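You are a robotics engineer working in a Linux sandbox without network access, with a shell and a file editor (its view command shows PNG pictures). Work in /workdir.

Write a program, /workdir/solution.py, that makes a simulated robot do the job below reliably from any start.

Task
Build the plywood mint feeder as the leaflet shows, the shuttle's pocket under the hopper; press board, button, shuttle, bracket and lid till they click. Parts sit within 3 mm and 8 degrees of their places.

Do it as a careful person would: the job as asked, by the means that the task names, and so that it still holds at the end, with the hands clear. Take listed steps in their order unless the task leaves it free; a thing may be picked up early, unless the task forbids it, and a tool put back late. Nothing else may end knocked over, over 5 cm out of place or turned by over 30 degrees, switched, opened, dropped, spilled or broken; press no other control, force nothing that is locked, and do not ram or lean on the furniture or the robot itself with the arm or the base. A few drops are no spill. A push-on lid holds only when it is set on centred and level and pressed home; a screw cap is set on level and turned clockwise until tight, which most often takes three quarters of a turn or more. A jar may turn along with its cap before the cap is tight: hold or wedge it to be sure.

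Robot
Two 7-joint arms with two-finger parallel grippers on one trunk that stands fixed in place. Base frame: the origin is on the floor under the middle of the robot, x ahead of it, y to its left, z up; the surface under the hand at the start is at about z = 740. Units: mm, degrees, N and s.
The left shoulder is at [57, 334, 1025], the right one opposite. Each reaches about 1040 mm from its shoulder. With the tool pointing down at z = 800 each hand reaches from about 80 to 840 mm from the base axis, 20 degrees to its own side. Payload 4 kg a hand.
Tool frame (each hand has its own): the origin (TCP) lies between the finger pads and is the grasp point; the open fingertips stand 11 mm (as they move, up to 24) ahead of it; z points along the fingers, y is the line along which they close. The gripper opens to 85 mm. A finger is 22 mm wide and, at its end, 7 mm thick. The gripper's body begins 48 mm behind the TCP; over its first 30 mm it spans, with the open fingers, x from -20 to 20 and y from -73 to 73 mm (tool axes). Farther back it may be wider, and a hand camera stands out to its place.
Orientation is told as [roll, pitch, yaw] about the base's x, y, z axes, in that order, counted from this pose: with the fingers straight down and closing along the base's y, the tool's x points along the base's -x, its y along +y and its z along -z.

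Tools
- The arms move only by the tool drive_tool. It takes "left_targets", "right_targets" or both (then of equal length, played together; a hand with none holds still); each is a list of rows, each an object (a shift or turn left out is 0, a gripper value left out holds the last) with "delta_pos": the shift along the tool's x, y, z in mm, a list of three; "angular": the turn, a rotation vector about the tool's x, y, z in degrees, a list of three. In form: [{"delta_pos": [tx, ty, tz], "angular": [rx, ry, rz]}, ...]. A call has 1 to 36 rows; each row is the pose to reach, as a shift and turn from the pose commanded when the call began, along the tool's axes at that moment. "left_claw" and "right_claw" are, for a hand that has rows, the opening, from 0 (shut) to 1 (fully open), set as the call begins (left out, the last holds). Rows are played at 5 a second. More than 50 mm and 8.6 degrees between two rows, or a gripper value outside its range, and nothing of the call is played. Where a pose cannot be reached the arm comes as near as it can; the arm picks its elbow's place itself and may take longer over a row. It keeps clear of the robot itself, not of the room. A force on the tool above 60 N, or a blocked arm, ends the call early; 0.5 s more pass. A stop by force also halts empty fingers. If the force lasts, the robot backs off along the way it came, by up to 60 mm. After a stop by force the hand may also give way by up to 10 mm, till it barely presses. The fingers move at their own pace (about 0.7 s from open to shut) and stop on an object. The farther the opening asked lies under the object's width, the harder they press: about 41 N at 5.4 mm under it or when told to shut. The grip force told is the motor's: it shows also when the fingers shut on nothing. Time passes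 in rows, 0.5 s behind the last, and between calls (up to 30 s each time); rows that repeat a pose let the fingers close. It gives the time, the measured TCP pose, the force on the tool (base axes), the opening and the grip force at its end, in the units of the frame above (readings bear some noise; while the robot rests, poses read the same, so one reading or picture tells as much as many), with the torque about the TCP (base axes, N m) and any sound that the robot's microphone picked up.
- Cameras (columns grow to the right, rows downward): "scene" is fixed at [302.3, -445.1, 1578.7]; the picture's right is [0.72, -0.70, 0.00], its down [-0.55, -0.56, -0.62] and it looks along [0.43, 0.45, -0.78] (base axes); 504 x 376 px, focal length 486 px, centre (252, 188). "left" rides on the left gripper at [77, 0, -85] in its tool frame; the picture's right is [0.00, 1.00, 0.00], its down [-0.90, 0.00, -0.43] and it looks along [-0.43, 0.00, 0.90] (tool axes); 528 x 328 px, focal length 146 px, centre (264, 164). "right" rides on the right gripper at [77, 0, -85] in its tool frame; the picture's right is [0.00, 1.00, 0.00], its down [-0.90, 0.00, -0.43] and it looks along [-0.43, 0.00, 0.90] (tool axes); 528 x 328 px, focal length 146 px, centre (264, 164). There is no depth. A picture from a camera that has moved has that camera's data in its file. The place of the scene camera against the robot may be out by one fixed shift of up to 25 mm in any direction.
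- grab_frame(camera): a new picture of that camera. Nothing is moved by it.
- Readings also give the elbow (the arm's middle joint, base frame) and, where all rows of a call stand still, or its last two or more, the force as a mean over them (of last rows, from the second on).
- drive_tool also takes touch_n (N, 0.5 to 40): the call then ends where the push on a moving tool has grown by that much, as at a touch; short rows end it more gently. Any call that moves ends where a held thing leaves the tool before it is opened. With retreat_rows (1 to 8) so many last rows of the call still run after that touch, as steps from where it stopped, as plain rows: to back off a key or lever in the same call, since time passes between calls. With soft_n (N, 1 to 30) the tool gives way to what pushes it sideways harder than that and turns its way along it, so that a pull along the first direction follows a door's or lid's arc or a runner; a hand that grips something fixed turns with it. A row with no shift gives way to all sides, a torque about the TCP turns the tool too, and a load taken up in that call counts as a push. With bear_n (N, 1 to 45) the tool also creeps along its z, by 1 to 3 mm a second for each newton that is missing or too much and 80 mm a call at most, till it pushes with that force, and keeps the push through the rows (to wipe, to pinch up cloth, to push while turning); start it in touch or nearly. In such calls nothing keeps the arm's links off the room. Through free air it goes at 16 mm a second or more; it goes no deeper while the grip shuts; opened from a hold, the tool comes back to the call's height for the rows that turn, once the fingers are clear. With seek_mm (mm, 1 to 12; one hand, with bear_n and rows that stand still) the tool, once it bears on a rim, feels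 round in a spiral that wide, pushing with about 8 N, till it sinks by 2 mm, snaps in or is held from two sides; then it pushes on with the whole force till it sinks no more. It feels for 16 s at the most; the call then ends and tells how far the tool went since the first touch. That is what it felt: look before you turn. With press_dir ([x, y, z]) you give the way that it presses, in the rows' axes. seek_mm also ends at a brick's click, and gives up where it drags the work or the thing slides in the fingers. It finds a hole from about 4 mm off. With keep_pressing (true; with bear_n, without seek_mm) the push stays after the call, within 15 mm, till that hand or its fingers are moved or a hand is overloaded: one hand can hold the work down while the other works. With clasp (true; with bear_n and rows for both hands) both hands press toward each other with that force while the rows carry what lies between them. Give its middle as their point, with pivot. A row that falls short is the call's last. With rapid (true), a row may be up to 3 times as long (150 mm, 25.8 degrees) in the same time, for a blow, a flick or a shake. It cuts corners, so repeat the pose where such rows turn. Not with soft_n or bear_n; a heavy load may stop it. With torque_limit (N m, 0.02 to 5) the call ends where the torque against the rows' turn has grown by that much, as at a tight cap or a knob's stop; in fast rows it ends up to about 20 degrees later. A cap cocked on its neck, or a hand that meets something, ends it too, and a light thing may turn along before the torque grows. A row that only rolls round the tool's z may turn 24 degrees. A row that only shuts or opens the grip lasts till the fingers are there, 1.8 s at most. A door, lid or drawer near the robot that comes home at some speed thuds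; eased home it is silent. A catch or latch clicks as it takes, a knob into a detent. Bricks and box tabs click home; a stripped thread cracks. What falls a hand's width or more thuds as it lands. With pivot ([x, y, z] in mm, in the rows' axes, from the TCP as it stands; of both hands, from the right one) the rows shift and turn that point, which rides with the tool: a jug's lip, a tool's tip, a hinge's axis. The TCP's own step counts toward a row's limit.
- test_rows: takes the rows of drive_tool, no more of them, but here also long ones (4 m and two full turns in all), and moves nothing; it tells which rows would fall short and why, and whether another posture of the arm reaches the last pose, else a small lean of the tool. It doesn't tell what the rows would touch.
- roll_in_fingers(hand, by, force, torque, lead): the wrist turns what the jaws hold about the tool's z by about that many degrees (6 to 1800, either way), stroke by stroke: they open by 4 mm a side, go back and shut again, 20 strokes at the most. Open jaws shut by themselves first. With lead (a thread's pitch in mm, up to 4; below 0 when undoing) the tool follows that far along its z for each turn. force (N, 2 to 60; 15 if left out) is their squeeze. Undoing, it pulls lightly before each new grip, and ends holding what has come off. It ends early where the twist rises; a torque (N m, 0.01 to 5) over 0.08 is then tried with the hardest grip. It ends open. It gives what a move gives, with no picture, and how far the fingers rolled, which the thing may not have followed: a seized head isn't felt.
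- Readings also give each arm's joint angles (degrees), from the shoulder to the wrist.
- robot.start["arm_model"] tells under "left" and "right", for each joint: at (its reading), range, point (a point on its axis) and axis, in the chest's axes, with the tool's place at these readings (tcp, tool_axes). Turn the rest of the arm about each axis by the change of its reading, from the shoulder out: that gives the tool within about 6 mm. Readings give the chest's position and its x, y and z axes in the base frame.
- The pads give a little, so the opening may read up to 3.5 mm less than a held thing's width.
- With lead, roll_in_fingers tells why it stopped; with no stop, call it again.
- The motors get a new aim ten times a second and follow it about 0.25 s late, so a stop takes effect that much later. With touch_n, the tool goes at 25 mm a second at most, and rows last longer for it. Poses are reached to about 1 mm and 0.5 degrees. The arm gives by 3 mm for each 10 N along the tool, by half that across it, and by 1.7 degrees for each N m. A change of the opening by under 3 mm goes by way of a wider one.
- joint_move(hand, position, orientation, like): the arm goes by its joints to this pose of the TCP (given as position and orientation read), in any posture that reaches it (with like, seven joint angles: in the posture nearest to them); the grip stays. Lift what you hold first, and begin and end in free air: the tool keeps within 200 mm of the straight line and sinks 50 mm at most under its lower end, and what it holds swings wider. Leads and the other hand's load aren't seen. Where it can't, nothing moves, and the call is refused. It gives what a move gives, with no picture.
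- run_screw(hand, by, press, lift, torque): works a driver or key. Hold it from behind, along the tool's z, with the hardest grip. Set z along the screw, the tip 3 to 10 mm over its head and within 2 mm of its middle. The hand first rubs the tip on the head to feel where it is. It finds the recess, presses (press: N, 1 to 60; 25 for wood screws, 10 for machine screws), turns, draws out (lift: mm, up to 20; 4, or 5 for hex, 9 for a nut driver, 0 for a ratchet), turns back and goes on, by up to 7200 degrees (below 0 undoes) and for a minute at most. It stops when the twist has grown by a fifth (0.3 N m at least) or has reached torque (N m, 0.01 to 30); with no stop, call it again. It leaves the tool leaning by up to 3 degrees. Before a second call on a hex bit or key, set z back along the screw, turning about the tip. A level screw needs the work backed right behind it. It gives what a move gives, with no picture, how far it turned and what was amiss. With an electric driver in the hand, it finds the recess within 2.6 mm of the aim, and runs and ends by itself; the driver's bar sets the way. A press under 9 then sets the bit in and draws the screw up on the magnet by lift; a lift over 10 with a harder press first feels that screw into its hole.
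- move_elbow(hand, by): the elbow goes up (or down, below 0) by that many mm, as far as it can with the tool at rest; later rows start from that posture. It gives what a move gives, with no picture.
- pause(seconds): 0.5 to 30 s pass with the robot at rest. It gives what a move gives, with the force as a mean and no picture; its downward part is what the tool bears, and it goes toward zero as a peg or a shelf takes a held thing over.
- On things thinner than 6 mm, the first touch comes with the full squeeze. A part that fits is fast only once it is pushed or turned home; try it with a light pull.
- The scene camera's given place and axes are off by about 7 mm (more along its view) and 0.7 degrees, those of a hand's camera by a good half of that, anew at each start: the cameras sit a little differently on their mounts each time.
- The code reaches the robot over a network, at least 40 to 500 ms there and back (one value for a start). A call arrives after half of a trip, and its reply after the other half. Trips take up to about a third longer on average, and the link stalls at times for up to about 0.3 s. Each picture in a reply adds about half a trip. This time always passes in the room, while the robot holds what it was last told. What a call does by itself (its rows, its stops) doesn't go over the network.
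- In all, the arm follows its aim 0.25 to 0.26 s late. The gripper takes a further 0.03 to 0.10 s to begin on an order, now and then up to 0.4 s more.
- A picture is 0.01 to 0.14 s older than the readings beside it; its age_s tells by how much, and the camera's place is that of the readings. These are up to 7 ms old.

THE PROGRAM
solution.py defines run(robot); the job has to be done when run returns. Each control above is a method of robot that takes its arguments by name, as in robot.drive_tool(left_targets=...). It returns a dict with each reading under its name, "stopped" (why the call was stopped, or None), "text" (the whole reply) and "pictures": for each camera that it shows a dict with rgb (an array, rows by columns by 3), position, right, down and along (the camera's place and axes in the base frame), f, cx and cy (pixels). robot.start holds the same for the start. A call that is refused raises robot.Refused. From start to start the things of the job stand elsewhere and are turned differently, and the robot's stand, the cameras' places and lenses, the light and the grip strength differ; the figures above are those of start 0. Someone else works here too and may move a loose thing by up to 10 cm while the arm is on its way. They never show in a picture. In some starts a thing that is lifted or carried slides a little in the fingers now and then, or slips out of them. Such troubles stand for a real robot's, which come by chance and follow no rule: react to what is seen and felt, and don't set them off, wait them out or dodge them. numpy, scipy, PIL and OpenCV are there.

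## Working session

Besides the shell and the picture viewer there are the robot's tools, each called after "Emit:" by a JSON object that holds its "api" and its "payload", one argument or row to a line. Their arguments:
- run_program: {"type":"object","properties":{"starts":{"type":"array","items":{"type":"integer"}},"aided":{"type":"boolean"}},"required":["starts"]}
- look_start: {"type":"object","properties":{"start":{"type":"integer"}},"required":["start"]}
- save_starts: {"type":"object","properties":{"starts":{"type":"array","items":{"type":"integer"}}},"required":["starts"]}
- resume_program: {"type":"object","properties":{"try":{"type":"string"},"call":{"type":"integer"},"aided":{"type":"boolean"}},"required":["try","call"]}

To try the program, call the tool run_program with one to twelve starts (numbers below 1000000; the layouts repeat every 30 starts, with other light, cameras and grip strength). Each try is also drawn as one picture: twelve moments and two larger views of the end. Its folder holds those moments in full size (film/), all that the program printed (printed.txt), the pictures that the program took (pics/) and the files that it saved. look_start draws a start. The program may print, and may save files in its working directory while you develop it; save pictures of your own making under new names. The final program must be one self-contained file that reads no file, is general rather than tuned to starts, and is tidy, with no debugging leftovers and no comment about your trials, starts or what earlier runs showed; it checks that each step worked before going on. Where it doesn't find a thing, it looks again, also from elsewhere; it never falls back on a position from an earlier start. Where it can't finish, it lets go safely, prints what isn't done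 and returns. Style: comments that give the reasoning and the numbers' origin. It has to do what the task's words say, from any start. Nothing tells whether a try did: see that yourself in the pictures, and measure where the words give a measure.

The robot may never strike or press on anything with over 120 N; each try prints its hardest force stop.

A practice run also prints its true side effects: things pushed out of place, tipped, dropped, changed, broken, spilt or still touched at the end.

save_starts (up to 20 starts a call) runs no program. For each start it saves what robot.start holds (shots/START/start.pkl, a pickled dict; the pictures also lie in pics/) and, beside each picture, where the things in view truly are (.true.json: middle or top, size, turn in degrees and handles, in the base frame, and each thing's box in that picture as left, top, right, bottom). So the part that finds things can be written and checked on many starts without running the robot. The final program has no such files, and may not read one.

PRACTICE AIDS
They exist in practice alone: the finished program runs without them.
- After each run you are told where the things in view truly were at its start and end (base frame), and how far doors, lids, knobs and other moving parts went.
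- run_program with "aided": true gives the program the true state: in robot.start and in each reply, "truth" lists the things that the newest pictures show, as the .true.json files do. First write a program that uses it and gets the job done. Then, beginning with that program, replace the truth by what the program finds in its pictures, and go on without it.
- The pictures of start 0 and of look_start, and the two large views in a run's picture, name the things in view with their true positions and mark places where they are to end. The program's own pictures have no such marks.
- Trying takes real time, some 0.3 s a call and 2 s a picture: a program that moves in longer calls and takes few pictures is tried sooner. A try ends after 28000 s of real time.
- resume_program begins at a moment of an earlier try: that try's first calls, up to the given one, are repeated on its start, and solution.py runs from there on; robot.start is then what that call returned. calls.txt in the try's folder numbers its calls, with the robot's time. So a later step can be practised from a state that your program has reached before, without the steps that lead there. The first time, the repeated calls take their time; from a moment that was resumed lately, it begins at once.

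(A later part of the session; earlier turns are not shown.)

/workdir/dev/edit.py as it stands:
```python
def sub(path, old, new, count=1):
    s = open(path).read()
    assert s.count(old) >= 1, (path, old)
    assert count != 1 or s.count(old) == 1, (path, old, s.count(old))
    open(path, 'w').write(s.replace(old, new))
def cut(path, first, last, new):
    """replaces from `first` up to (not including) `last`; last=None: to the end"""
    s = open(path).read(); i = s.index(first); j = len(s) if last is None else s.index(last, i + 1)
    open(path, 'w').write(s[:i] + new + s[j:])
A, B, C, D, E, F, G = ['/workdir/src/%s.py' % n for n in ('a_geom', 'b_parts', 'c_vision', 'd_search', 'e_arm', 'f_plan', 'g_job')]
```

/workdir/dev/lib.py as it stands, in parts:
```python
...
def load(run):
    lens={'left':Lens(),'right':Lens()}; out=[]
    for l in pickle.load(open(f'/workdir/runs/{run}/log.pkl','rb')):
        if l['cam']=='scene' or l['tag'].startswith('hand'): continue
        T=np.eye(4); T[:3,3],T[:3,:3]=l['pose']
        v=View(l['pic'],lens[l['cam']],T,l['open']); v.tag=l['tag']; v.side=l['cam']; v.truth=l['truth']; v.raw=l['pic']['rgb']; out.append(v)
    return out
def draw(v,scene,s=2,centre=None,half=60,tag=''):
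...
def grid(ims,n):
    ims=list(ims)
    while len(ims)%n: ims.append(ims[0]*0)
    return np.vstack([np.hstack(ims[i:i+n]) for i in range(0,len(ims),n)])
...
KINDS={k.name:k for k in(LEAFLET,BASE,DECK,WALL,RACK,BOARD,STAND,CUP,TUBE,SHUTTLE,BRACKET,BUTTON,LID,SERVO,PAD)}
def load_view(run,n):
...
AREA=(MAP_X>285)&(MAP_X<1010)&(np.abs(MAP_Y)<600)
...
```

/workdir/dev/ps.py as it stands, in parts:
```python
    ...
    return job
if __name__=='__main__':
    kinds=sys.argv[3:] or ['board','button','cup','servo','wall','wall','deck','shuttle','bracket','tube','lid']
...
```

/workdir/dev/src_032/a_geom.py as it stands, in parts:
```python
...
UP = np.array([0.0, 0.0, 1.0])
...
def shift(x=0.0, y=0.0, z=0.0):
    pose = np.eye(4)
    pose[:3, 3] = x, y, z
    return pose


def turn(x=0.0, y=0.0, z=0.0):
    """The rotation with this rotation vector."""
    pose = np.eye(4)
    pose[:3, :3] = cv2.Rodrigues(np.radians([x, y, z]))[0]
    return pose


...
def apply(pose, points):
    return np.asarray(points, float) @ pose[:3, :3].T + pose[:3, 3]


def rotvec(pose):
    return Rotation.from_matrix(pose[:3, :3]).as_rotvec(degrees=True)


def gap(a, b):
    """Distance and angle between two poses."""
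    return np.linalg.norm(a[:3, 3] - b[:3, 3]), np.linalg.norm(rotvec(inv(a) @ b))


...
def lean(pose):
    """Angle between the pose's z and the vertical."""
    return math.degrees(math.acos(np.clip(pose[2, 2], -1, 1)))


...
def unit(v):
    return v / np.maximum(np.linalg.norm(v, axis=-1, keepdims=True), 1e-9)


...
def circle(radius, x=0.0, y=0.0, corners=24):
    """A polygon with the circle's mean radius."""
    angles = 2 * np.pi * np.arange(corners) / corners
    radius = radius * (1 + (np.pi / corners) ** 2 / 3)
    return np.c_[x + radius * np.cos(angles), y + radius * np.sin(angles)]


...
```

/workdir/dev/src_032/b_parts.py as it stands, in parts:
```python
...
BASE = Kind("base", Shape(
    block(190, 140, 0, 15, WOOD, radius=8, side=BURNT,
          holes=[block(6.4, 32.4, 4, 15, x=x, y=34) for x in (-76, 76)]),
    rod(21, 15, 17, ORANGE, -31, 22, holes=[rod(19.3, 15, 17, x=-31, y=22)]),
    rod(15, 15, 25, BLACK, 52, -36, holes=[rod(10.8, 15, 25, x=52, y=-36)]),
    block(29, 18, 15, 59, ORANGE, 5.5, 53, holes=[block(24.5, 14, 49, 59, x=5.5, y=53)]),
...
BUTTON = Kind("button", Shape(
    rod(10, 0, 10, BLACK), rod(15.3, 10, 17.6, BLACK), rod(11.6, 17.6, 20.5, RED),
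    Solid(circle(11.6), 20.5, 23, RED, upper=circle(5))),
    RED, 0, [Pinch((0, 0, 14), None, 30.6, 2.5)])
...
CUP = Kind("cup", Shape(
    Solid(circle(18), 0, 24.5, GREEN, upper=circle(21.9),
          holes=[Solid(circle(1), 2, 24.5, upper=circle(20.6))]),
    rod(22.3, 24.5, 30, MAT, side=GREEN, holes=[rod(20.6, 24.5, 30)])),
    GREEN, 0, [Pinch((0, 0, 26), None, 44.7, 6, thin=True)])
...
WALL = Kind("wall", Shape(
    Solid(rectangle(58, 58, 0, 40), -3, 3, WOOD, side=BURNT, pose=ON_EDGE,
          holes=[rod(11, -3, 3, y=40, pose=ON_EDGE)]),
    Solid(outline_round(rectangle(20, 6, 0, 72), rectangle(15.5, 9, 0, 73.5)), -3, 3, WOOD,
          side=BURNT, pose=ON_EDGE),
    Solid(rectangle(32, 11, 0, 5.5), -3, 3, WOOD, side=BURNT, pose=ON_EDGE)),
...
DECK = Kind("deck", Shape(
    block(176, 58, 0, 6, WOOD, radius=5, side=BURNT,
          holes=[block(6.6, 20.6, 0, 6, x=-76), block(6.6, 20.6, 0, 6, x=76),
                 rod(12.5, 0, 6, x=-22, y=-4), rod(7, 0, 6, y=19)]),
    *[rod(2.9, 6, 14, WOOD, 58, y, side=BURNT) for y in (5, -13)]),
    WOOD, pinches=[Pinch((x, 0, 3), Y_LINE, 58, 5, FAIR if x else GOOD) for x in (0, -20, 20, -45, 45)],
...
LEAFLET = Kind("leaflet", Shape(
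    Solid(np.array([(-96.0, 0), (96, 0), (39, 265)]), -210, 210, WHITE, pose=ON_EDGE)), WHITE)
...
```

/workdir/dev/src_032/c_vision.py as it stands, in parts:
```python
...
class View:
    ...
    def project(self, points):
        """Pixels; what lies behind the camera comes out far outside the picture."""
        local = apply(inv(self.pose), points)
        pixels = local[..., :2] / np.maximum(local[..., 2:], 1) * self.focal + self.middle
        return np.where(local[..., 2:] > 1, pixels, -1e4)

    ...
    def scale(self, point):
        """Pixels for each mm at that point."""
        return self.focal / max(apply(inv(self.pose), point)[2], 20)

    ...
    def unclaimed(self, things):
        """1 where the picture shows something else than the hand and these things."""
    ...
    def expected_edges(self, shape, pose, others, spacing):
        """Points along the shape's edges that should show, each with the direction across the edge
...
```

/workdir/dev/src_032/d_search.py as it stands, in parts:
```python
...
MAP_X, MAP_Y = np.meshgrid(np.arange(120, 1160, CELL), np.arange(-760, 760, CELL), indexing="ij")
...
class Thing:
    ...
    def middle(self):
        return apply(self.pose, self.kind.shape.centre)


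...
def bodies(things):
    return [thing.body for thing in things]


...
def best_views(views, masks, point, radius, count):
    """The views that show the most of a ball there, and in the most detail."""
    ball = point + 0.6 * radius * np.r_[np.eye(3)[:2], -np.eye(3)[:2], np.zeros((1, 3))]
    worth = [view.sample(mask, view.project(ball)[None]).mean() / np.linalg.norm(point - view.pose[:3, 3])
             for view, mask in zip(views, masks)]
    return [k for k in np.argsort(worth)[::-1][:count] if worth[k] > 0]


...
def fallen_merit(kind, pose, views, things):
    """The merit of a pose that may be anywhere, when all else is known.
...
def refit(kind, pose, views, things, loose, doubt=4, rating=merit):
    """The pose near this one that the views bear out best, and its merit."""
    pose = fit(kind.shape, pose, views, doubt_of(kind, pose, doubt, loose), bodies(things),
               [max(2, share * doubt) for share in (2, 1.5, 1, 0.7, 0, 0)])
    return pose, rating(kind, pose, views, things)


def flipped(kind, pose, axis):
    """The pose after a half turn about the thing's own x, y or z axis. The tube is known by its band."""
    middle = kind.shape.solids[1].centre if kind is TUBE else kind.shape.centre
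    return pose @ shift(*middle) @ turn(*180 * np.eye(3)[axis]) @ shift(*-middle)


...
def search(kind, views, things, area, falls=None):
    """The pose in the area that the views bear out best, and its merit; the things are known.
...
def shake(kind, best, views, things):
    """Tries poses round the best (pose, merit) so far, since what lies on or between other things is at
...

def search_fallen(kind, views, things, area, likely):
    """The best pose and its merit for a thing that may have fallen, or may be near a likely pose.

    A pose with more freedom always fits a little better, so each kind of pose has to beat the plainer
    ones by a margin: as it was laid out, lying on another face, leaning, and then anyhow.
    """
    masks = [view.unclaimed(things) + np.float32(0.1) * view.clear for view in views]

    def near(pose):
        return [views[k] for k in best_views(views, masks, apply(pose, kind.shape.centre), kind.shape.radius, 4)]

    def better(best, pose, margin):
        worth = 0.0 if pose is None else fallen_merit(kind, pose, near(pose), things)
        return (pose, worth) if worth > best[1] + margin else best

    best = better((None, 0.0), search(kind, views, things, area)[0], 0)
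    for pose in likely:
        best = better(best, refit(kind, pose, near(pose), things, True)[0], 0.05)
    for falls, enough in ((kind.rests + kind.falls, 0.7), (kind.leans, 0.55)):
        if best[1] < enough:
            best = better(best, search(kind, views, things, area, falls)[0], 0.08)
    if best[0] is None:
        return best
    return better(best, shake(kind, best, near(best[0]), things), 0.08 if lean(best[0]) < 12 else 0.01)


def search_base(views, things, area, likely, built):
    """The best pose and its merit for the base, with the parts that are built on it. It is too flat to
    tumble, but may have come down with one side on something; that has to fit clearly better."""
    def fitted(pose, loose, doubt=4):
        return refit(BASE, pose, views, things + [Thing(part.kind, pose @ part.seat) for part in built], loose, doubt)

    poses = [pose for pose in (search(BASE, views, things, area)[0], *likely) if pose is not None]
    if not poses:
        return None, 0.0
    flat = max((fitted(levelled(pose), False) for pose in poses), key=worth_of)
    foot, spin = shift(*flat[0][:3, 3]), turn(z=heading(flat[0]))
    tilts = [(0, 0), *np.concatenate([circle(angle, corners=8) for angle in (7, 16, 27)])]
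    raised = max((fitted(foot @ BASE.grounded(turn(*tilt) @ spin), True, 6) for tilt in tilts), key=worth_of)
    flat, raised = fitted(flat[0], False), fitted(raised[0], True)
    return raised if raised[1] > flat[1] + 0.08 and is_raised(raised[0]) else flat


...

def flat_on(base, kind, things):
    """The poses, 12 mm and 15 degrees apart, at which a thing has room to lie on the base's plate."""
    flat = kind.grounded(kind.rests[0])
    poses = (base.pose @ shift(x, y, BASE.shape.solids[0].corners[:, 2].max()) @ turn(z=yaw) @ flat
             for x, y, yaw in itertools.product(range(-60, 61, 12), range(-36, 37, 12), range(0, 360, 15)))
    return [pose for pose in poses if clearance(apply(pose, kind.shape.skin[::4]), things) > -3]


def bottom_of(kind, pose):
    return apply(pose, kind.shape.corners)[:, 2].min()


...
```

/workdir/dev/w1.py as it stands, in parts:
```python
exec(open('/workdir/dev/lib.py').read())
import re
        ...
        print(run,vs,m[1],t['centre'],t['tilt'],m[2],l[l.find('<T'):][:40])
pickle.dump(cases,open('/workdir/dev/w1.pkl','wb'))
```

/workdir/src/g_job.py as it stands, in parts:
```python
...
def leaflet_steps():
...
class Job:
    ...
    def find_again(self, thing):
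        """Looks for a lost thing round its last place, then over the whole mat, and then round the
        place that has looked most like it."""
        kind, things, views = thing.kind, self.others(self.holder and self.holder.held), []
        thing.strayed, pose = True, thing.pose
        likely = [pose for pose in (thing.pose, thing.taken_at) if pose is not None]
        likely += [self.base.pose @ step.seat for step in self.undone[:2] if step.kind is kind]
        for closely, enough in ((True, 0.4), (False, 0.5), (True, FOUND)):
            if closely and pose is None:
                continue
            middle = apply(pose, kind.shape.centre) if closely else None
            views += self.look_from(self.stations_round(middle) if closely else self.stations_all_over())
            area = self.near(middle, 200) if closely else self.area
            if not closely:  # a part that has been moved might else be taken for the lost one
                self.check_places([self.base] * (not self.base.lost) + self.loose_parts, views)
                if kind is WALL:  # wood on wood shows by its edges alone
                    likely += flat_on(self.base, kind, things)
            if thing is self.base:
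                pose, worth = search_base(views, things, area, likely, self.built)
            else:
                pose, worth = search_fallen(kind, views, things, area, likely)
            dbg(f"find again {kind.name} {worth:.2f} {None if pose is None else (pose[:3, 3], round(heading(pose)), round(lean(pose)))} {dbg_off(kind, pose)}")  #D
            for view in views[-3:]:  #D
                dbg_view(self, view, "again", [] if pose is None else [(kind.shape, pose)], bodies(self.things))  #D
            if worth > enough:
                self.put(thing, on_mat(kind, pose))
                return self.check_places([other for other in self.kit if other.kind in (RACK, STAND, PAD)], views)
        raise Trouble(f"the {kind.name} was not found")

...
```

View /tmp/a.png

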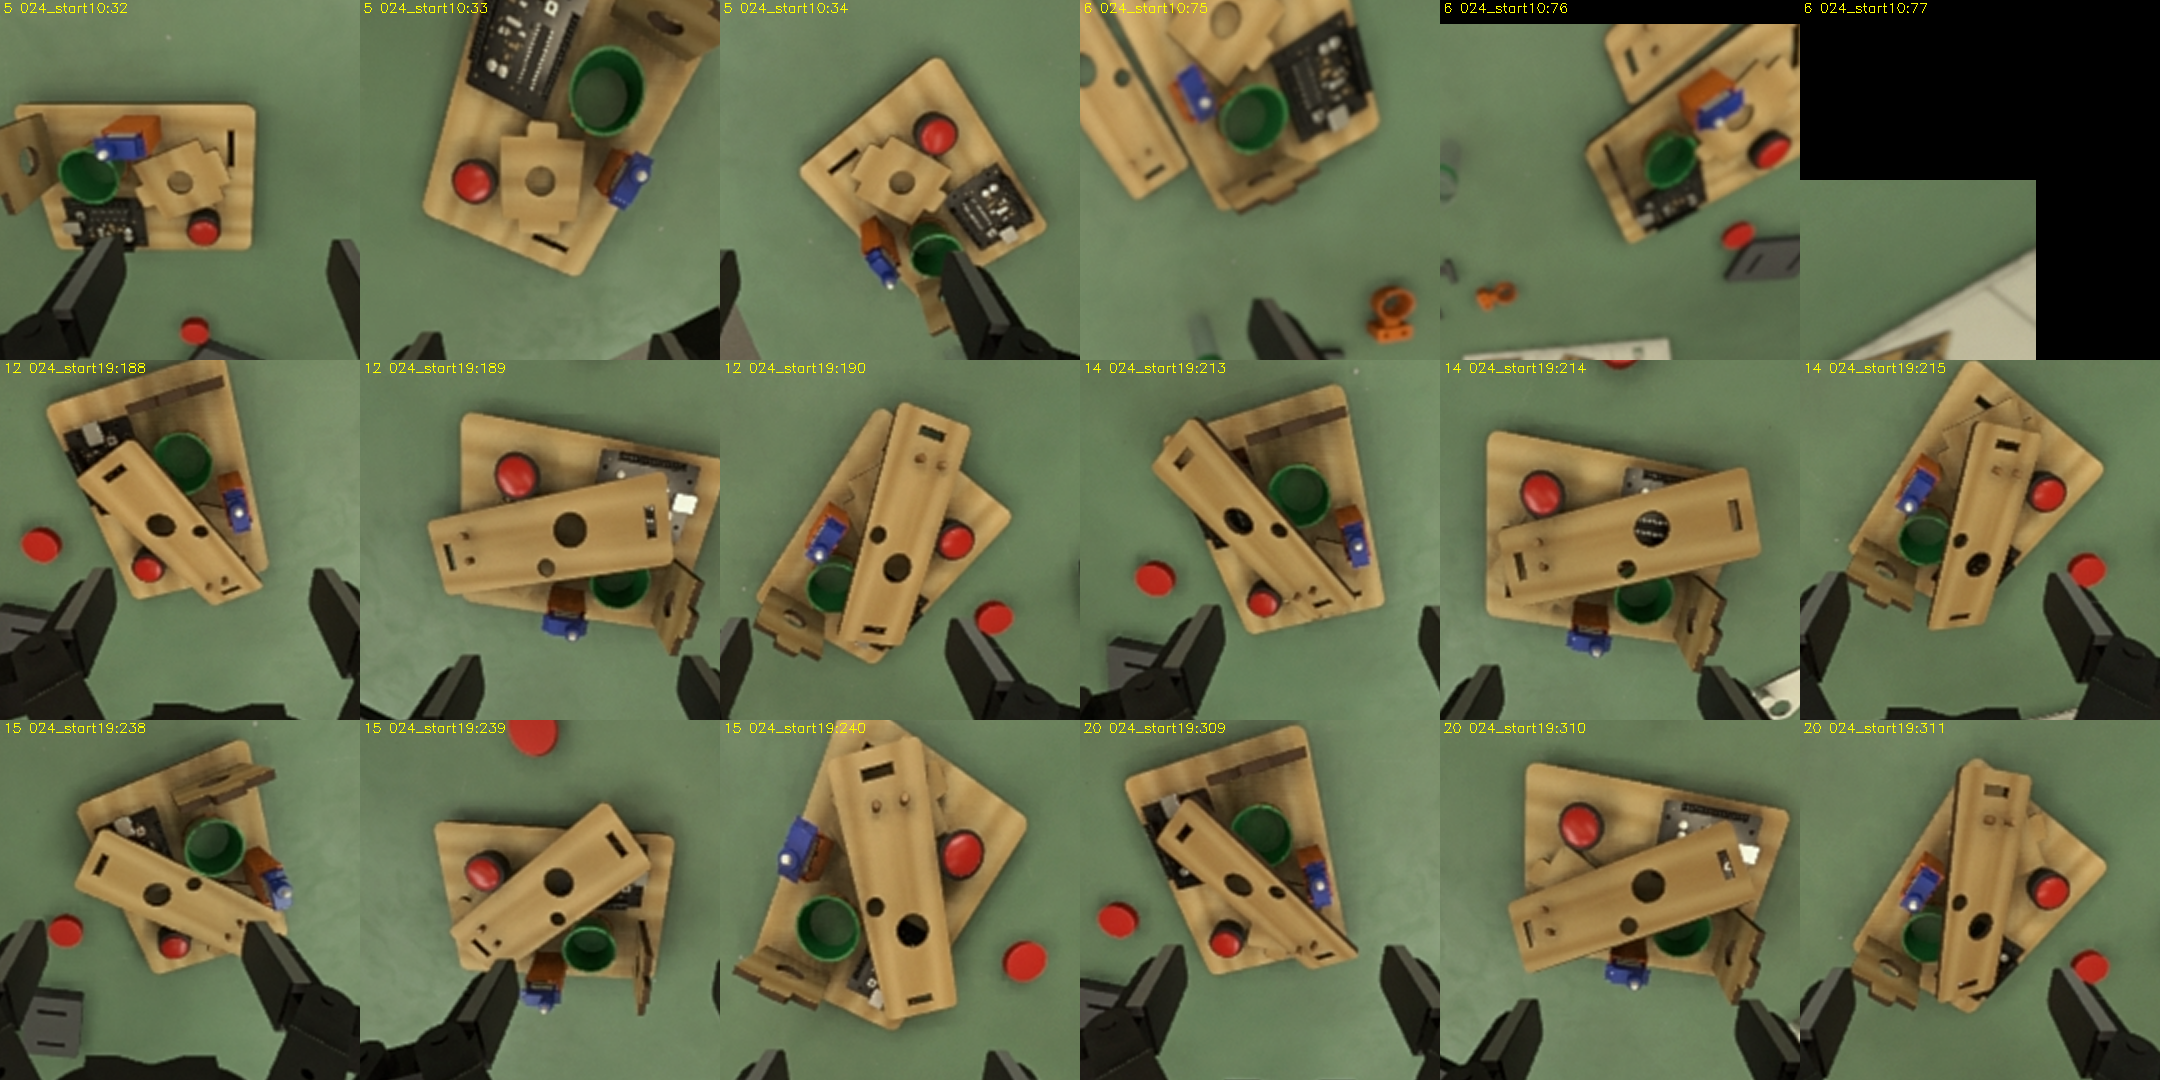

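```bash
cd /workdir && cat > dev/w2.py <<'EOF'
exec(open('/workdir/dev/lib.py').read())
LOW,HIGH=float(os.environ.get('LOW',40)),float(os.environ.get('HIGH',80))
N0,ROUNDS,KEEP=int(os.environ.get('N0',20000)),int(os.environ.get('ROUNDS',24)),int(os.environ.get('KEEP',40))
def edge_gaps(view, things):
    """For eight directions: how many pixels it is to the next edge of that direction that no known thing accounts for."""
    picture = np.uint8(np.clip(view.rgb, 0, 255))
    edges = (cv2.Canny(picture, LOW, HIGH, L2gradient=True) > 0) & (view.clear > 0)
    grey = cv2.GaussianBlur(view.rgb.sum(2), (0, 0), 0.8)
    slope = np.arctan2(cv2.Sobel(grey, -1, 0, 1), cv2.Sobel(grey, -1, 1, 0))
    gaps=[]
    known=[view.expected_edges(*thing.body, bodies(other for other in things if other is not thing), 1) for thing in things if thing.kind is not LEAFLET]
    px=np.int32(np.round(view.project(np.concatenate([k[0] for k in known])))); ac=np.concatenate([k[1] for k in known])
    ang=np.arctan2(ac[:,1],ac[:,0])
    for k in range(8):
        own=np.zeros(edges.shape,np.uint8); s=np.abs(np.cos(ang-k*np.pi/8))>0.9; own[px[s,1],px[s,0]]=1
        e=edges&(np.abs(np.cos(slope-k*np.pi/8))>0.94)&(cv2.dilate(own,np.ones((3,3),np.uint8))==0)
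        gaps.append(cv2.distanceTransform(np.uint8(~e),cv2.DIST_L2,3))
    return np.array(gaps)

def outline(kind):
    shape=kind.shape; thin=np.argmin(shape.high-shape.low)
    e=shape.edges; e=e[(e[:,3,thin]>0.9)|(e[:,2,thin]>0.9)]
    L=np.linalg.norm(e[:,1]-e[:,0],axis=1); marks=np.linspace(0,L.sum(),92)[1:-1]
    w=np.searchsorted(np.cumsum(L),marks); back=(np.cumsum(L)[w]-marks)/L[w]
    p=e[w,1]+back[:,None]*(e[w,0]-e[w,1])
    return np.stack([p,p+unit(e[w,1]-e[w,0])])-shape.centre

def search_edges(kind,views,things,centre):
    chance=np.random.default_rng(0); gaps=[edge_gaps(v,things) for v in views]
    pts=outline(kind).reshape(-1,3).astype(np.float32); n=len(pts)//2
    def score(turns,places,reach):
        P=np.float32(pts@turns.as_matrix().transpose(0,2,1)+places[:,None]); tot=0
        for v,g in zip(views,gaps):
            px=v.project(P); d=px[:,n:]-px[:,:n]; k=np.int32(np.round(np.arctan2(d[...,0],-d[...,1])*8/np.pi))%8
            ij=np.int32(np.clip(px[:,:n]+.5,0,v.size-1))
            tot=tot+(1/(1+(g[k,ij[...,1],ij[...,0]]/(reach*v.scale(centre)))**2)).mean(1)
        return tot/len(views)
    flat=Rotation.from_matrix(kind.rests[0][:3,:3])
    turns=Rotation.from_rotvec(np.c_[np.zeros((N0,2)),chance.uniform(0,360,N0)],degrees=True)*Rotation.from_rotvec(chance.normal(0,(25,20,0),(N0,3))+0,degrees=True)*flat
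    places=centre+chance.uniform((-90,-90,-10),(90,90,50),(N0,3))
    sc=score(turns,places,8); count=1500
    for reach in np.geomspace(8,1.5,ROUNDS):
        keep=np.argsort(-sc)[:int(count)]; count=max(KEEP,count*0.8); turns,places=turns[keep],places[keep]; sc=score(turns,places,reach)
        for _ in range(int(np.clip(3000/len(keep),3,20))):
            m=len(keep); s=reach*chance.uniform(0.1,1,(m,1))
            t=Rotation.from_rotvec(chance.normal(0,1,(m,3))*s*(1.5,1.5,.8),degrees=True)*turns; p=places+chance.normal(0,1,(m,3))*s*.8
            new=score(t,p,reach); b=new>sc
            turns=Rotation.from_quat(np.where(b[:,None],t.as_quat(),turns.as_quat())); places[b]=p[b]; sc[b]=new[b]
    out=[]
    for k in np.argsort(-sc):
        T=shift(*places[k]); T[:3,:3]=turns[k].as_matrix(); T=T@shift(*-kind.shape.centre)
        if all(gap(T,o)[0]>10 or gap(T,o)[1]>15 for o,_ in out): out.append((T,sc[k]))
    return out[:4]

if __name__=='__main__':
    cases=pickle.load(open('/workdir/dev/w1.pkl','rb')); ims=[]
    for i in [int(a) for a in sys.argv[1:]] or range(len(cases)):
        run,vs,name,t,m=cases[i]; views=[load_view(run,n) for n in vs]; things=views[0].things; kind=KINDS[name]
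        base=next(x for x in things if x.kind is BASE); t0=time.time()
        out=search_edges(kind,views,things,base.middle); t1=time.time()-t0
        opts=[]
        for T,s in out:
            for P in [T]+[flipped(kind,T,a) for a in range(3)]:
                opts.append(refit(kind,P,views,things,True,4,fallen_merit))
        best=max(opts,key=worth_of)
        print(i,run,name,'old',m,'scores',[(round(s,2),round(np.linalg.norm(apply(T,kind.shape.centre)-t['centre']))) for T,s in out],'-> merit %.2f off %.1f  %.1fs %.1fs'%(best[1],np.linalg.norm(apply(best[0],kind.shape.centre)-t['centre']),t1,time.time()-t0),flush=True)
        ims.append(draw(views[1],[(kind.shape,best[0])]+bodies(things),2,t['centre'],90,f'{i} {best[1]:.2f}'))
    cv2.imwrite(os.environ.get('OUT','/tmp/a.png'),grid(ims,6))
EOF
OMP_NUM_THREADS=1 python3 dev/w2.py 0 5 6 12 14 15 17 20 21 35 1 32
```

```text
0 022_start2 deck old 0.47 scores [(np.float64(0.78), 1)] -> merit 0.85 off 0.4  5.0s 6.4s
5 024_start10 wall old 0.17 scores [(np.float64(0.61), 6), (np.float64(0.56), 6), (np.float64(0.56), 6), (np.float64(0.54), 6)] -> merit 0.77 off 0.2  4.7s 8.0s
6 024_start10 wall old 0.16 scores [(np.float64(0.42), 122), (np.float64(0.42), 135), (np.float64(0.42), 140), (np.float64(0.41), 103)] -> merit 0.02 off 108.5  5.1s 7.1s
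12 024_start19 deck old 0.1 scores [(np.float64(0.74), 1)] -> merit 0.71 off 0.4  4.9s 6.1s
14 024_start19 deck old 0.13 scores [(np.float64(0.68), 1)] -> merit 0.79 off 0.5  5.0s 6.2s
15 024_start19 deck old 0.0 scores [(np.float64(0.7), 0)] -> merit 0.77 off 0.3  5.8s 7.0s
17 024_start19 deck old 0.31 scores [(np.float64(0.76), 1)] -> merit 0.74 off 8.0  4.7s 5.9s
20 024_start19 deck old 0.15 scores [(np.float64(0.68), 1)] -> merit 0.74 off 0.5  4.8s 6.1s
21 024_start19 deck old 0.06 scores [(np.float64(0.54), 2), (np.float64(0.53), 3), (np.float64(0.52), 4), (np.float64(0.49), 10)] -> merit 0.33 off 0.4  5.1s 8.5s
35 039_start354 deck old 0.2 scores [(np.float64(0.63), 1), (np.float64(0.5), 2), (np.float64(0.46), 15)] -> merit 0.78 off 1.0  5.0s 8.0s
1 023_start3 wall old 0.79 scores [(np.float64(0.45), 94), (np.float64(0.43), 98), (np.float64(0.43), 88), (np.float64(0.42), 99)] -> merit 0.05 off 100.2  4.4s 6.5s
32 039_start354 deck old 0.81 scores [(np.float64(0.61), 1)] -> merit 0.81 off 1.1  3.4s 4.2s
```

View /tmp/a.png

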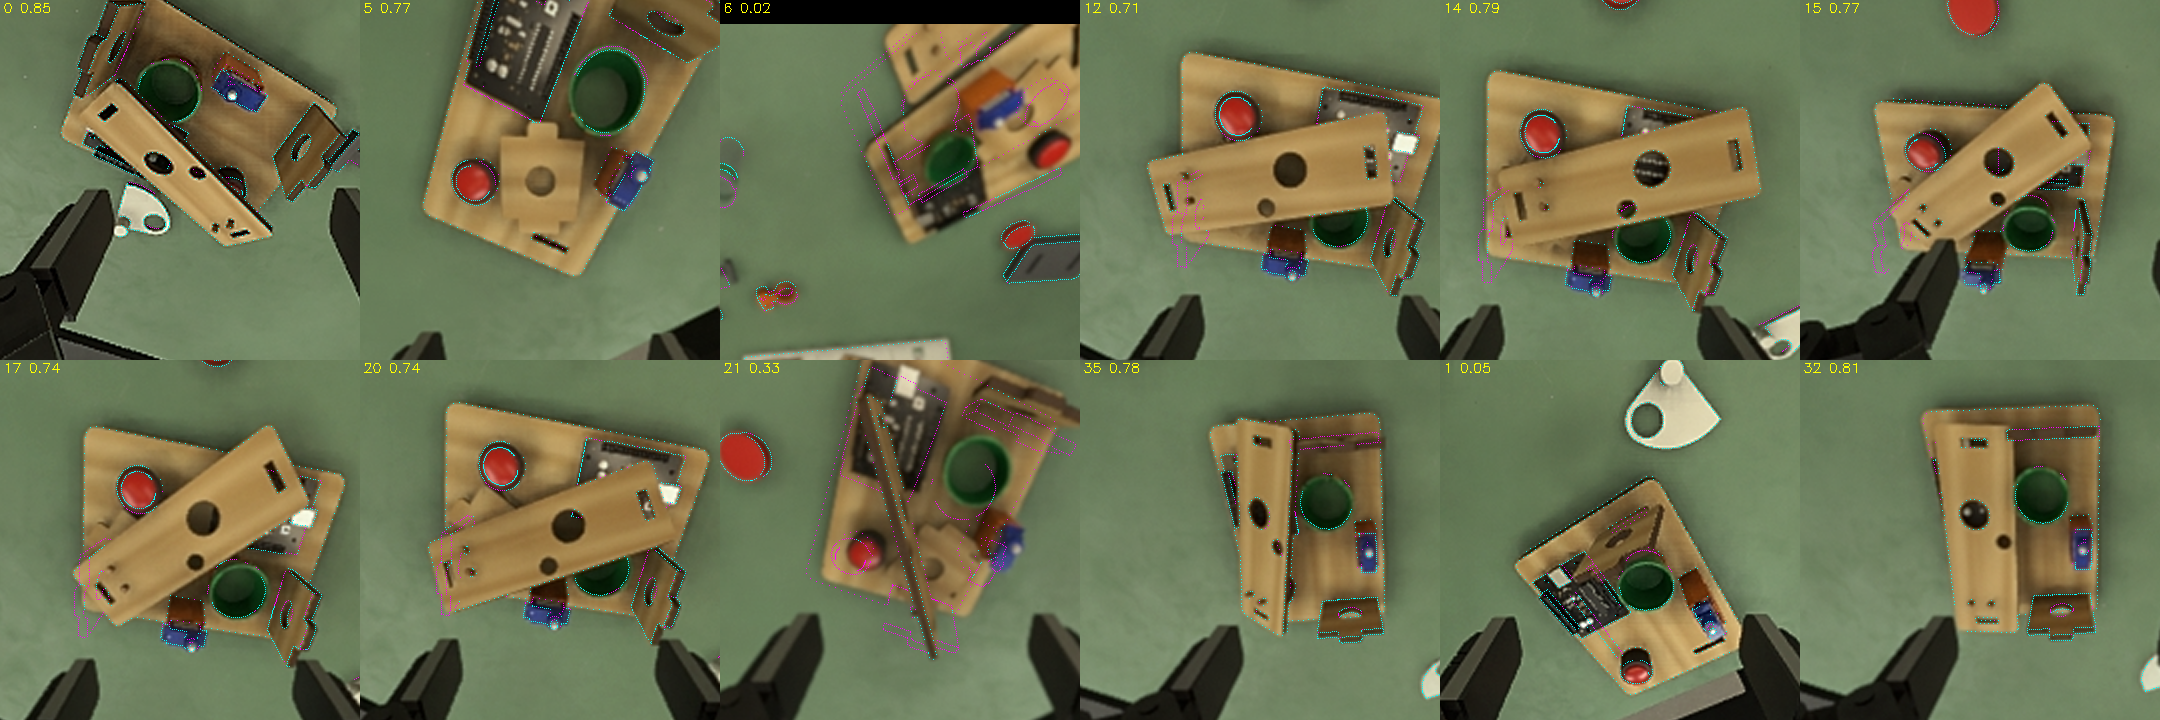

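```bash
cd /workdir && cat > /tmp/e.py <<'EOF'
exec(open('/workdir/dev/edit.py').read())
s=open(D).read()
a=s.index('def flat_on(base'); b=s.index('def bottom_of(')
s=s[:a]+s[b:]
new='''def edge_gaps(view, things):
    """For each of eight directions: how far each pixel is from an edge that faces that way and is not one
    of the things'. The thresholds pass a plate's own shadow on the base, but not the wood's grain."""
    edges = cv2.Canny(np.uint8(np.clip(view.rgb, 0, 255)), 40, 80, L2gradient=True) * view.clear > 0
    slope = unit(np.stack(np.gradient(cv2.GaussianBlur(view.rgb.sum(2), (0, 0), 1))[::-1], -1))
    known = [view.expected_edges(*thing.body, bodies(set(things) - {thing}), 1) for thing in things]
    points, across, _ = map(np.concatenate, zip(*known))
    columns, rows = np.int32(view.project(points) + 0.5).T
    gaps = []
    for way in unit(circle(1, corners=16))[:8]:
        explained, facing = np.zeros_like(edges), np.abs(across @ way) > 0.9
        explained[rows[facing], columns[facing]] = True
        new = edges & (np.abs(slope @ way) > 0.94) & ~ndimage.maximum_filter(explained, 3)
        gaps.append(cv2.distanceTransform(np.uint8(~new), cv2.DIST_L2, 3))
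    return np.array(gaps)


def search_outline(kind, views, things, middle):
    """Likely poses of a plywood plate on the feeder, where wood on wood shows by its edges alone.

    Random poses, most of them fairly flat, are jiggled toward the edges in the views. Round by round
    the steps get smaller and the worst are dropped.
    """
    chance, shape, count = np.random.default_rng(0), kind.shape, 20000
    rim = shape.edges[shape.edges[:, 2:, np.argmin(shape.high - shape.low)].max(1) > 0.9, :2] - shape.centre
    lengths = np.linalg.norm(rim[:, 1] - rim[:, 0], axis=1)
    starts, ends = rim[np.searchsorted(np.cumsum(lengths), np.linspace(1, lengths.sum() - 1, 90))].swapaxes(0, 1)
    marks = starts + chance.random((90, 1)) * (ends - starts)
    marks, gaps = np.r_[marks, marks + unit(ends - starts)], [edge_gaps(view, things) for view in views]

    def score(turns, places, reach):
        points, total = marks @ Rotation.from_quat(turns).as_matrix().swapaxes(1, 2) + places[:, None], 0.0
        for view, far in zip(views, gaps):
            pixels, ahead = np.split(view.project(points), 2, axis=1)
            way = np.int32(np.round(np.arctan2(*(ahead - pixels).T).T * -8 / np.pi)) % 8
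            columns, rows = np.moveaxis(np.int32(np.clip(pixels + 0.5, 0, view.size - 1)), -1, 0)
            total += (1 / (1 + (far[way, rows, columns] / reach / view.scale(middle)) ** 2)).mean(1)
        return total

    def jiggled(turns, spread):
        return (Rotation.from_rotvec(chance.normal(0, spread, (len(turns), 3)), degrees=True)
                * Rotation.from_quat(turns)).as_quat()

    flat = np.tile(Rotation.from_matrix(kind.rests[0][:3, :3]).as_quat(), (count, 1))
    turns = jiggled(jiggled(flat, (25, 20, 0)), (0, 0, 360))
    places = middle + chance.uniform((-90, -90, -10), (90, 90, 50), (count, 3))
    scores = score(turns, places, 8)
    for reach, count in zip(np.geomspace(8, 1.5, 24), np.geomspace(1500, 12, 24).astype(int)):
        best = np.argsort(-scores)[:count]
        turns, places, scores = turns[best], places[best], score(turns[best], places[best], reach)
        for _ in range(np.clip(3000 // count, 3, 20)):
            steps = reach * chance.uniform(0.1, 1, (count, 1))
            tried = jiggled(turns, steps * (1.5, 1.5, 0.8)), places + chance.normal(0, 0.8 * steps, (count, 3))
            new = score(*tried, reach)
            better = new > scores
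            turns[better], places[better], scores[better] = tried[0][better], tried[1][better], new[better]
    poses = [shift(*places[k]) @ turn(*Rotation.from_quat(turns[k]).as_rotvec(degrees=True)) @ shift(*-shape.centre)
             for k in np.argsort(-scores)[:3]]
    return poses + [flipped(kind, pose, axis) for pose in poses for axis in range(3)]


'''
a=s.index('def search_fallen(')
s=s[:a]+new+s[a:]
open(D,'w').write(s)
EOF
cp -r src dev/src_039 && python3 /tmp/e.py && cat > dev/w3.py <<'EOF'
exec(open('/workdir/dev/lib.py').read())
if os.environ.get('NOKNOWN'):
    _eg=edge_gaps
    def edge_gaps(view,things): return _eg(view,[t for t in things if t.kind is BUTTON or t.kind is CUP][:1])
cases=pickle.load(open('/workdir/dev/w1.pkl','rb')); ims=[]
for i in [int(a) for a in sys.argv[1:]] or range(len(cases)):
    run,vs,name,t,m=cases[i]; views=[load_view(run,n) for n in vs]; things=views[0].things; kind=KINDS[name]
    base=next(x for x in things if x.kind is BASE); t0=time.time()
    out=search_outline(kind,views,things,base.middle); t1=time.time()-t0
    best=max((refit(kind,P,views,things,True,4,fallen_merit) for P in out),key=worth_of)
    print(i,run,name,'tilt',t['tilt'],'old',m,[round(np.linalg.norm(apply(T,kind.shape.centre)-t['centre'])) for T in out[:3]],'-> merit %.2f off %.1f  %.1fs %.1fs'%(best[1],np.linalg.norm(apply(best[0],kind.shape.centre)-t['centre']),t1,time.time()-t0),flush=True)
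EOF
export OMP_NUM_THREADS=1; python3 dev/w3.py 0 5 10 11 12 13 14 15 17 18 20 21 26 29 30 32 33 35 > /tmp/o1 2>&1 & NOKNOWN=1 python3 dev/w3.py 0 5 10 11 12 13 14 15 17 18 20 21 26 29 30 32 33 35 > /tmp/o2 2>&1; wait; cat /tmp/o1; echo; cat /tmp/o2
```

```text
0 022_start2 deck tilt 21 old 0.47 [1, 1, 0] -> merit 0.85 off 0.4  4.1s 7.1s
5 024_start10 wall tilt 87 old 0.17 [7, 6, 6] -> merit 0.75 off 0.4  5.1s 7.1s
10 024_start19 wall tilt 90 old 0.49 [11, 3, 10] -> merit 0.48 off 1.1  5.6s 7.5s
11 024_start19 deck tilt 6 old 0.88 [0, 1, 1] -> merit 0.88 off 0.2  5.8s 9.0s
12 024_start19 deck tilt 15 old 0.1 [1, 1, 1] -> merit 0.71 off 0.4  5.3s 8.3s
13 024_start19 deck tilt 43 old 0.76 [1, 1, 1] -> merit 0.73 off 0.3  5.6s 8.7s
14 024_start19 deck tilt 22 old 0.13 [0, 0, 0] -> merit 0.79 off 0.5  5.3s 8.4s
15 024_start19 deck tilt 4 old 0.0 [1, 1, 1] -> merit 0.77 off 0.3  5.3s 8.2s
17 024_start19 deck tilt 4 old 0.31 [1, 1, 1] -> merit 0.74 off 8.0  5.4s 8.3s
18 024_start19 deck tilt 11 old 0.83 [1, 1, 1] -> merit 0.77 off 0.7  5.6s 8.5s
20 024_start19 deck tilt 29 old 0.15 [1, 1, 1] -> merit 0.74 off 0.5  5.1s 8.1s
21 024_start19 deck tilt 90 old 0.06 [4, 15, 9] -> merit 0.30 off 7.9  5.0s 7.3s
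26 028_start65 deck tilt 17 old 0.78 [58, 36, 38] -> merit 0.02 off 58.2  5.3s 8.1s
29 030_start92 wall tilt 90 old 0.92 [7, 6, 7] -> merit 0.91 off 0.6  5.1s 7.3s
30 030_start92 deck tilt 154 old 0.94 [8, 8, 9] -> merit 0.94 off 0.3  5.6s 8.6s
32 039_start354 deck tilt 5 old 0.81 [1, 1, 2] -> merit 0.81 off 1.1  5.4s 8.3s
33 039_start354 deck tilt 144 old 0.82 [9, 8, 8] -> merit 0.82 off 0.8  5.5s 8.7s
35 039_start354 deck tilt 35 old 0.2 [2, 1, 1] -> merit 0.78 off 1.0  5.4s 8.7s

0 022_start2 deck tilt 21 old 0.47 [1, 0, 1] -> merit 0.85 off 0.4  4.9s 8.2s
5 024_start10 wall tilt 87 old 0.17 [6, 6, 6] -> merit 0.73 off 0.7  4.7s 6.8s
10 024_start19 wall tilt 90 old 0.49 [20, 32, 72] -> merit 0.07 off 16.0  5.1s 7.2s
11 024_start19 deck tilt 6 old 0.88 [0, 1, 1] -> merit 0.88 off 0.2  5.3s 8.2s
12 024_start19 deck tilt 15 old 0.1 [1, 1, 1] -> merit 0.71 off 0.4  5.5s 8.6s
13 024_start19 deck tilt 43 old 0.76 [0, 1, 0] -> merit 0.73 off 0.3  5.3s 8.4s
14 024_start19 deck tilt 22 old 0.13 [0, 0, 1] -> merit 0.79 off 0.5  5.4s 8.5s
15 024_start19 deck tilt 4 old 0.0 [1, 1, 1] -> merit 0.77 off 0.3  5.6s 8.5s
17 024_start19 deck tilt 4 old 0.31 [1, 1, 1] -> merit 0.74 off 8.0  5.3s 8.1s
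18 024_start19 deck tilt 11 old 0.83 [1, 1, 1] -> merit 0.77 off 0.7  5.4s 8.4s
20 024_start19 deck tilt 29 old 0.15 [0, 1, 1] -> merit 0.74 off 0.5  5.2s 8.0s
21 024_start19 deck tilt 90 old 0.06 [2, 7, 4] -> merit 0.32 off 0.3  5.3s 8.1s
26 028_start65 deck tilt 17 old 0.78 [35, 167, 119] -> merit 0.04 off 118.1  4.5s 7.0s
29 030_start92 wall tilt 90 old 0.92 [6, 6, 7] -> merit 0.89 off 0.8  5.1s 7.3s
30 030_start92 deck tilt 154 old 0.94 [8, 8, 8] -> merit 0.94 off 0.3  5.5s 8.3s
32 039_start354 deck tilt 5 old 0.81 [1, 0, 1] -> merit 0.81 off 1.1  5.7s 8.6s
33 039_start354 deck tilt 144 old 0.82 [9, 8, 8] -> merit 0.82 off 0.8  5.5s 9.1s
35 039_start354 deck tilt 35 old 0.2 [1, 1, 1] -> merit 0.78 off 1.0  5.6s 8.6s
```

```bash
cd /workdir && cat > /tmp/e.py <<'EOF'
exec(open('/workdir/dev/edit.py').read())
s=open(D).read()
a=s.index('def edge_gaps('); b=s.index('def search_base(')
new='''def edge_gaps(view, things):
    """For each of eight directions: how far each pixel is from an edge that faces that way and is not one
    of the things'. The thresholds pass a plate's shadow on the base, and not the wood's grain."""
    edges = cv2.Canny(np.uint8(np.clip(view.rgb, 0, 255)), 40, 80, L2gradient=True) * view.clear > 0
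    slope = unit(np.stack(np.gradient(cv2.GaussianBlur(view.rgb.sum(2), (0, 0), 1))[::-1], -1))
    known = [view.expected_edges(*thing.body, bodies(other for other in things if other is not thing), 1)
             for thing in things]
    points, across, _ = map(np.concatenate, zip(*known))
    columns, rows = np.int32(np.round(view.project(points))).T
    gaps = []
    for way in unit(circle(1, corners=16))[:8]:
        explained, facing = np.zeros_like(edges), np.abs(across @ way) > 0.9
        explained[rows[facing], columns[facing]] = True
        new = edges & (np.abs(slope @ way) > 0.94) & ~ndimage.maximum_filter(explained, 3)
        gaps.append(cv2.distanceTransform(np.uint8(~new), cv2.DIST_L2, 3))
    return np.array(gaps)


def plates_over(place, kind, views, things):
    """The three poses over that place in which the rim of a plate's face lies best on the views' edges.

    Random poses, most of them fairly flat, are jiggled. Round by round, the worst are dropped, and the
    steps and the reach within which an edge counts shrink from 8 to 1.5 mm.
    """
    chance, shape = np.random.default_rng(0), kind.shape
    rim = shape.edges[shape.edges[:, 2:, np.argmin(shape.high - shape.low)].max(1) > 0.9, :2] - shape.centre
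    lengths = np.linalg.norm(rim[:, 1] - rim[:, 0], axis=1)
    starts, ends = rim[np.searchsorted(np.cumsum(lengths), np.linspace(1, lengths.sum() - 1, 90))].swapaxes(0, 1)
    marks = starts + chance.random((90, 1)) * (ends - starts)
    marks, gaps = np.r_[marks, marks + unit(ends - starts)], [edge_gaps(view, things) for view in views]

    def score(poses, reach):
        points, total = marks @ poses[:, :3, :3].swapaxes(1, 2) + poses[:, None, :3, 3], 0.0
        for view, far in zip(views, gaps):
            pixels, ahead = np.split(view.project(points), 2, axis=1)
            way = np.int32(np.round(np.arctan2(*(ahead - pixels).T) * -8 / np.pi)) % 8
            columns, rows = np.int32(np.clip(np.round(pixels), 0, view.size - 1)).T
            total += (1 / (1 + (far[way, rows, columns] / reach / view.scale(place)) ** 2)).mean(0)
        return total

    def jiggled(poses, spread):
        change, poses = chance.normal(0, spread, (len(poses), 6)), poses.copy()
        poses[:, :3, 3] += change[:, :3]
        poses[:, :3, :3] = Rotation.from_rotvec(change[:, 3:], degrees=True).as_matrix() @ poses[:, :3, :3]
        return poses

    poses = np.tile(shift(*place + 20 * UP) @ turn(*rotvec(kind.rests[0])), (20000, 1, 1))
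    poses = jiggled(jiggled(poses, (55, 55, 17, 25, 20, 0)), (0, 0, 0, 0, 0, 360))
    scores = score(poses, 8)
    for reach, count in zip(np.geomspace(8, 1.5, 24), np.geomspace(1500, 12, 24).astype(int)):
        poses = poses[np.argsort(-scores)[:count]]
        scores = score(poses, reach)
        for _ in range(np.clip(3000 // count, 3, 20)):
            tried = jiggled(poses, reach * chance.uniform(0.1, 1, (count, 1)) * (0.8, 0.8, 0.8, 1.5, 1.5, 0.8))
            new = score(tried, reach)
            poses[new > scores], scores = tried[new > scores], np.maximum(new, scores)
    return poses[np.argsort(-scores)[:3]] @ shift(*-shape.centre)


def search_fallen(kind, views, things, area, likely, feeder):
    """The best pose and its merit for a thing that may have fallen, or may be near a likely pose.

    A pose with more freedom always fits a little better, so each kind of pose has to beat the plainer
    ones by a margin: as it was laid out, lying on another face, leaning, and then anyhow.
    """
    masks, shape = [view.unclaimed(things) + np.float32(0.1) * view.clear for view in views], kind.shape

    def near(pose):
        return [views[k] for k in best_views(views, masks, apply(pose, shape.centre), shape.radius, 4)]

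    def better(best, pose, margin):
        worth = 0.0 if pose is None else fallen_merit(kind, pose, near(pose), things)
        return (pose, worth) if worth > best[1] + margin else best

    best = better((None, 0.0), search(kind, views, things, area)[0], 0)
    for pose in likely:
        best = better(best, refit(kind, pose, near(pose), things, True)[0], 0.05)
    for falls, enough in ((kind.rests + kind.falls, 0.7), (kind.leans, 0.55)):
        if best[1] < enough:
            best = better(best, search(kind, views, things, area, falls)[0], 0.08)
    if best[1] < 0.7 and kind in (WALL, DECK) and (close := near(shift(*feeder - shape.centre))):
        poses = list(plates_over(feeder, kind, close, things))  # wood on wood shows by its edges alone
        poses += [flipped(kind, pose, axis) for pose in poses for axis in range(3)]
        options = [refit(kind, pose, close, things, True, 4, fallen_merit) for pose in poses]
        best = better(best, max(options, key=worth_of)[0], 0.08)
    if best[0] is None:
        return best
    return better(best, shake(kind, best, near(best[0]), things), 0.08 if lean(best[0]) < 12 else 0.01)


'''
open(D,'w').write(s[:a]+new+s[b:])
sub(G,'''                if kind is WALL:  # wood on wood shows by its edges alone
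                    likely += flat_on(self.base, kind, things)
''','')
sub(G,'search_fallen(kind, views, things, area, likely)','search_fallen(kind, views, things, area, likely, self.base.middle)')
EOF
python3 /tmp/e.py && cat > dev/w3.py <<'EOF'
exec(open('/workdir/dev/lib.py').read())
cases=pickle.load(open('/workdir/dev/w1.pkl','rb')); ims=[]
for i in [int(a) for a in sys.argv[1:]] or range(len(cases)):
    run,vs,name,t,m=cases[i]; views=[load_view(run,n) for n in vs]; things=views[0].things; kind=KINDS[name]
    base=next(x for x in things if x.kind is BASE); t0=time.time()
    area=AREA&(np.hypot(MAP_X-base.middle[0],MAP_Y-base.middle[1])<200)
    likely=[base.pose@s.seat for s in leaflet_steps() if s.kind is kind and all(gap(base.pose@s.seat,x.pose)[0]>8 for x in things if x.kind is kind)]
    best=search_fallen(kind,views,things,area,likely,base.middle)
    print(i,run,name,'tilt',t['tilt'],'old',m,'-> merit %.2f off %.1f lean %.0f  %.1fs'%(best[1],np.linalg.norm(apply(best[0],kind.shape.centre)-t['centre']),lean(best[0]),time.time()-t0) if best[0] is not None else None,flush=True)
EOF
export OMP_NUM_THREADS=1; timeout 560 python3 dev/w3.py 0 5 10 12 14 15 17 20 21 35 > /tmp/o1 2>&1 & timeout 560 python3 dev/w3.py 1 7 8 9 13 18 22 26 29 30 32 33 > /tmp/o2 2>&1; wait; cat /tmp/o1; echo; cat /tmp/o2
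```

```text
0 022_start2 deck tilt 21 old 0.47 -> merit 0.85 off 0.4 lean 20  49.4s
5 024_start10 wall tilt 87 old 0.17 -> merit 0.79 off 0.6 lean 85  57.4s
10 024_start19 wall tilt 90 old 0.49 -> merit 0.49 off 0.8 lean 90  44.6s
12 024_start19 deck tilt 15 old 0.1 -> merit 0.72 off 0.4 lean 14  46.7s
14 024_start19 deck tilt 22 old 0.13 -> merit 0.79 off 0.5 lean 21  86.7s
15 024_start19 deck tilt 4 old 0.0 -> merit 0.77 off 0.3 lean 4  46.7s
17 024_start19 deck tilt 4 old 0.31 -> merit 0.74 off 8.0 lean 177  47.1s
20 024_start19 deck tilt 29 old 0.15 -> merit 0.74 off 0.5 lean 28  167.5s

1 023_start3 wall tilt 15 old 0.79 -> merit 0.78 off 0.9 lean 15  19.8s
7 024_start11 wall tilt 71 old 0.66 -> merit 0.66 off 0.8 lean 70  58.3s
8 024_start17 wall tilt 74 old 0.71 -> merit 0.70 off 0.6 lean 74  25.4s
9 024_start19 wall tilt 10 old 0.62 -> merit 0.62 off 1.1 lean 8  30.2s
13 024_start19 deck tilt 43 old 0.76 -> merit 0.73 off 0.3 lean 43  87.8s
18 024_start19 deck tilt 11 old 0.83 -> merit 0.77 off 0.7 lean 11  54.1s
22 024_start4 wall tilt 0 old 0.6 -> merit 0.65 off 0.2 lean 1  32.2s
26 028_start65 deck tilt 17 old 0.78 -> merit 0.79 off 1.0 lean 17  19.5s
29 030_start92 wall tilt 90 old 0.92 -> merit 0.92 off 0.6 lean 90  60.0s
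30 030_start92 deck tilt 154 old 0.94 -> merit 0.94 off 0.4 lean 154  18.6s
32 039_start354 deck tilt 5 old 0.81 -> merit 0.81 off 1.1 lean 6  60.1s
33 039_start354 deck tilt 144 old 0.82 -> merit 0.82 off 0.8 lean 145  20.8s
```

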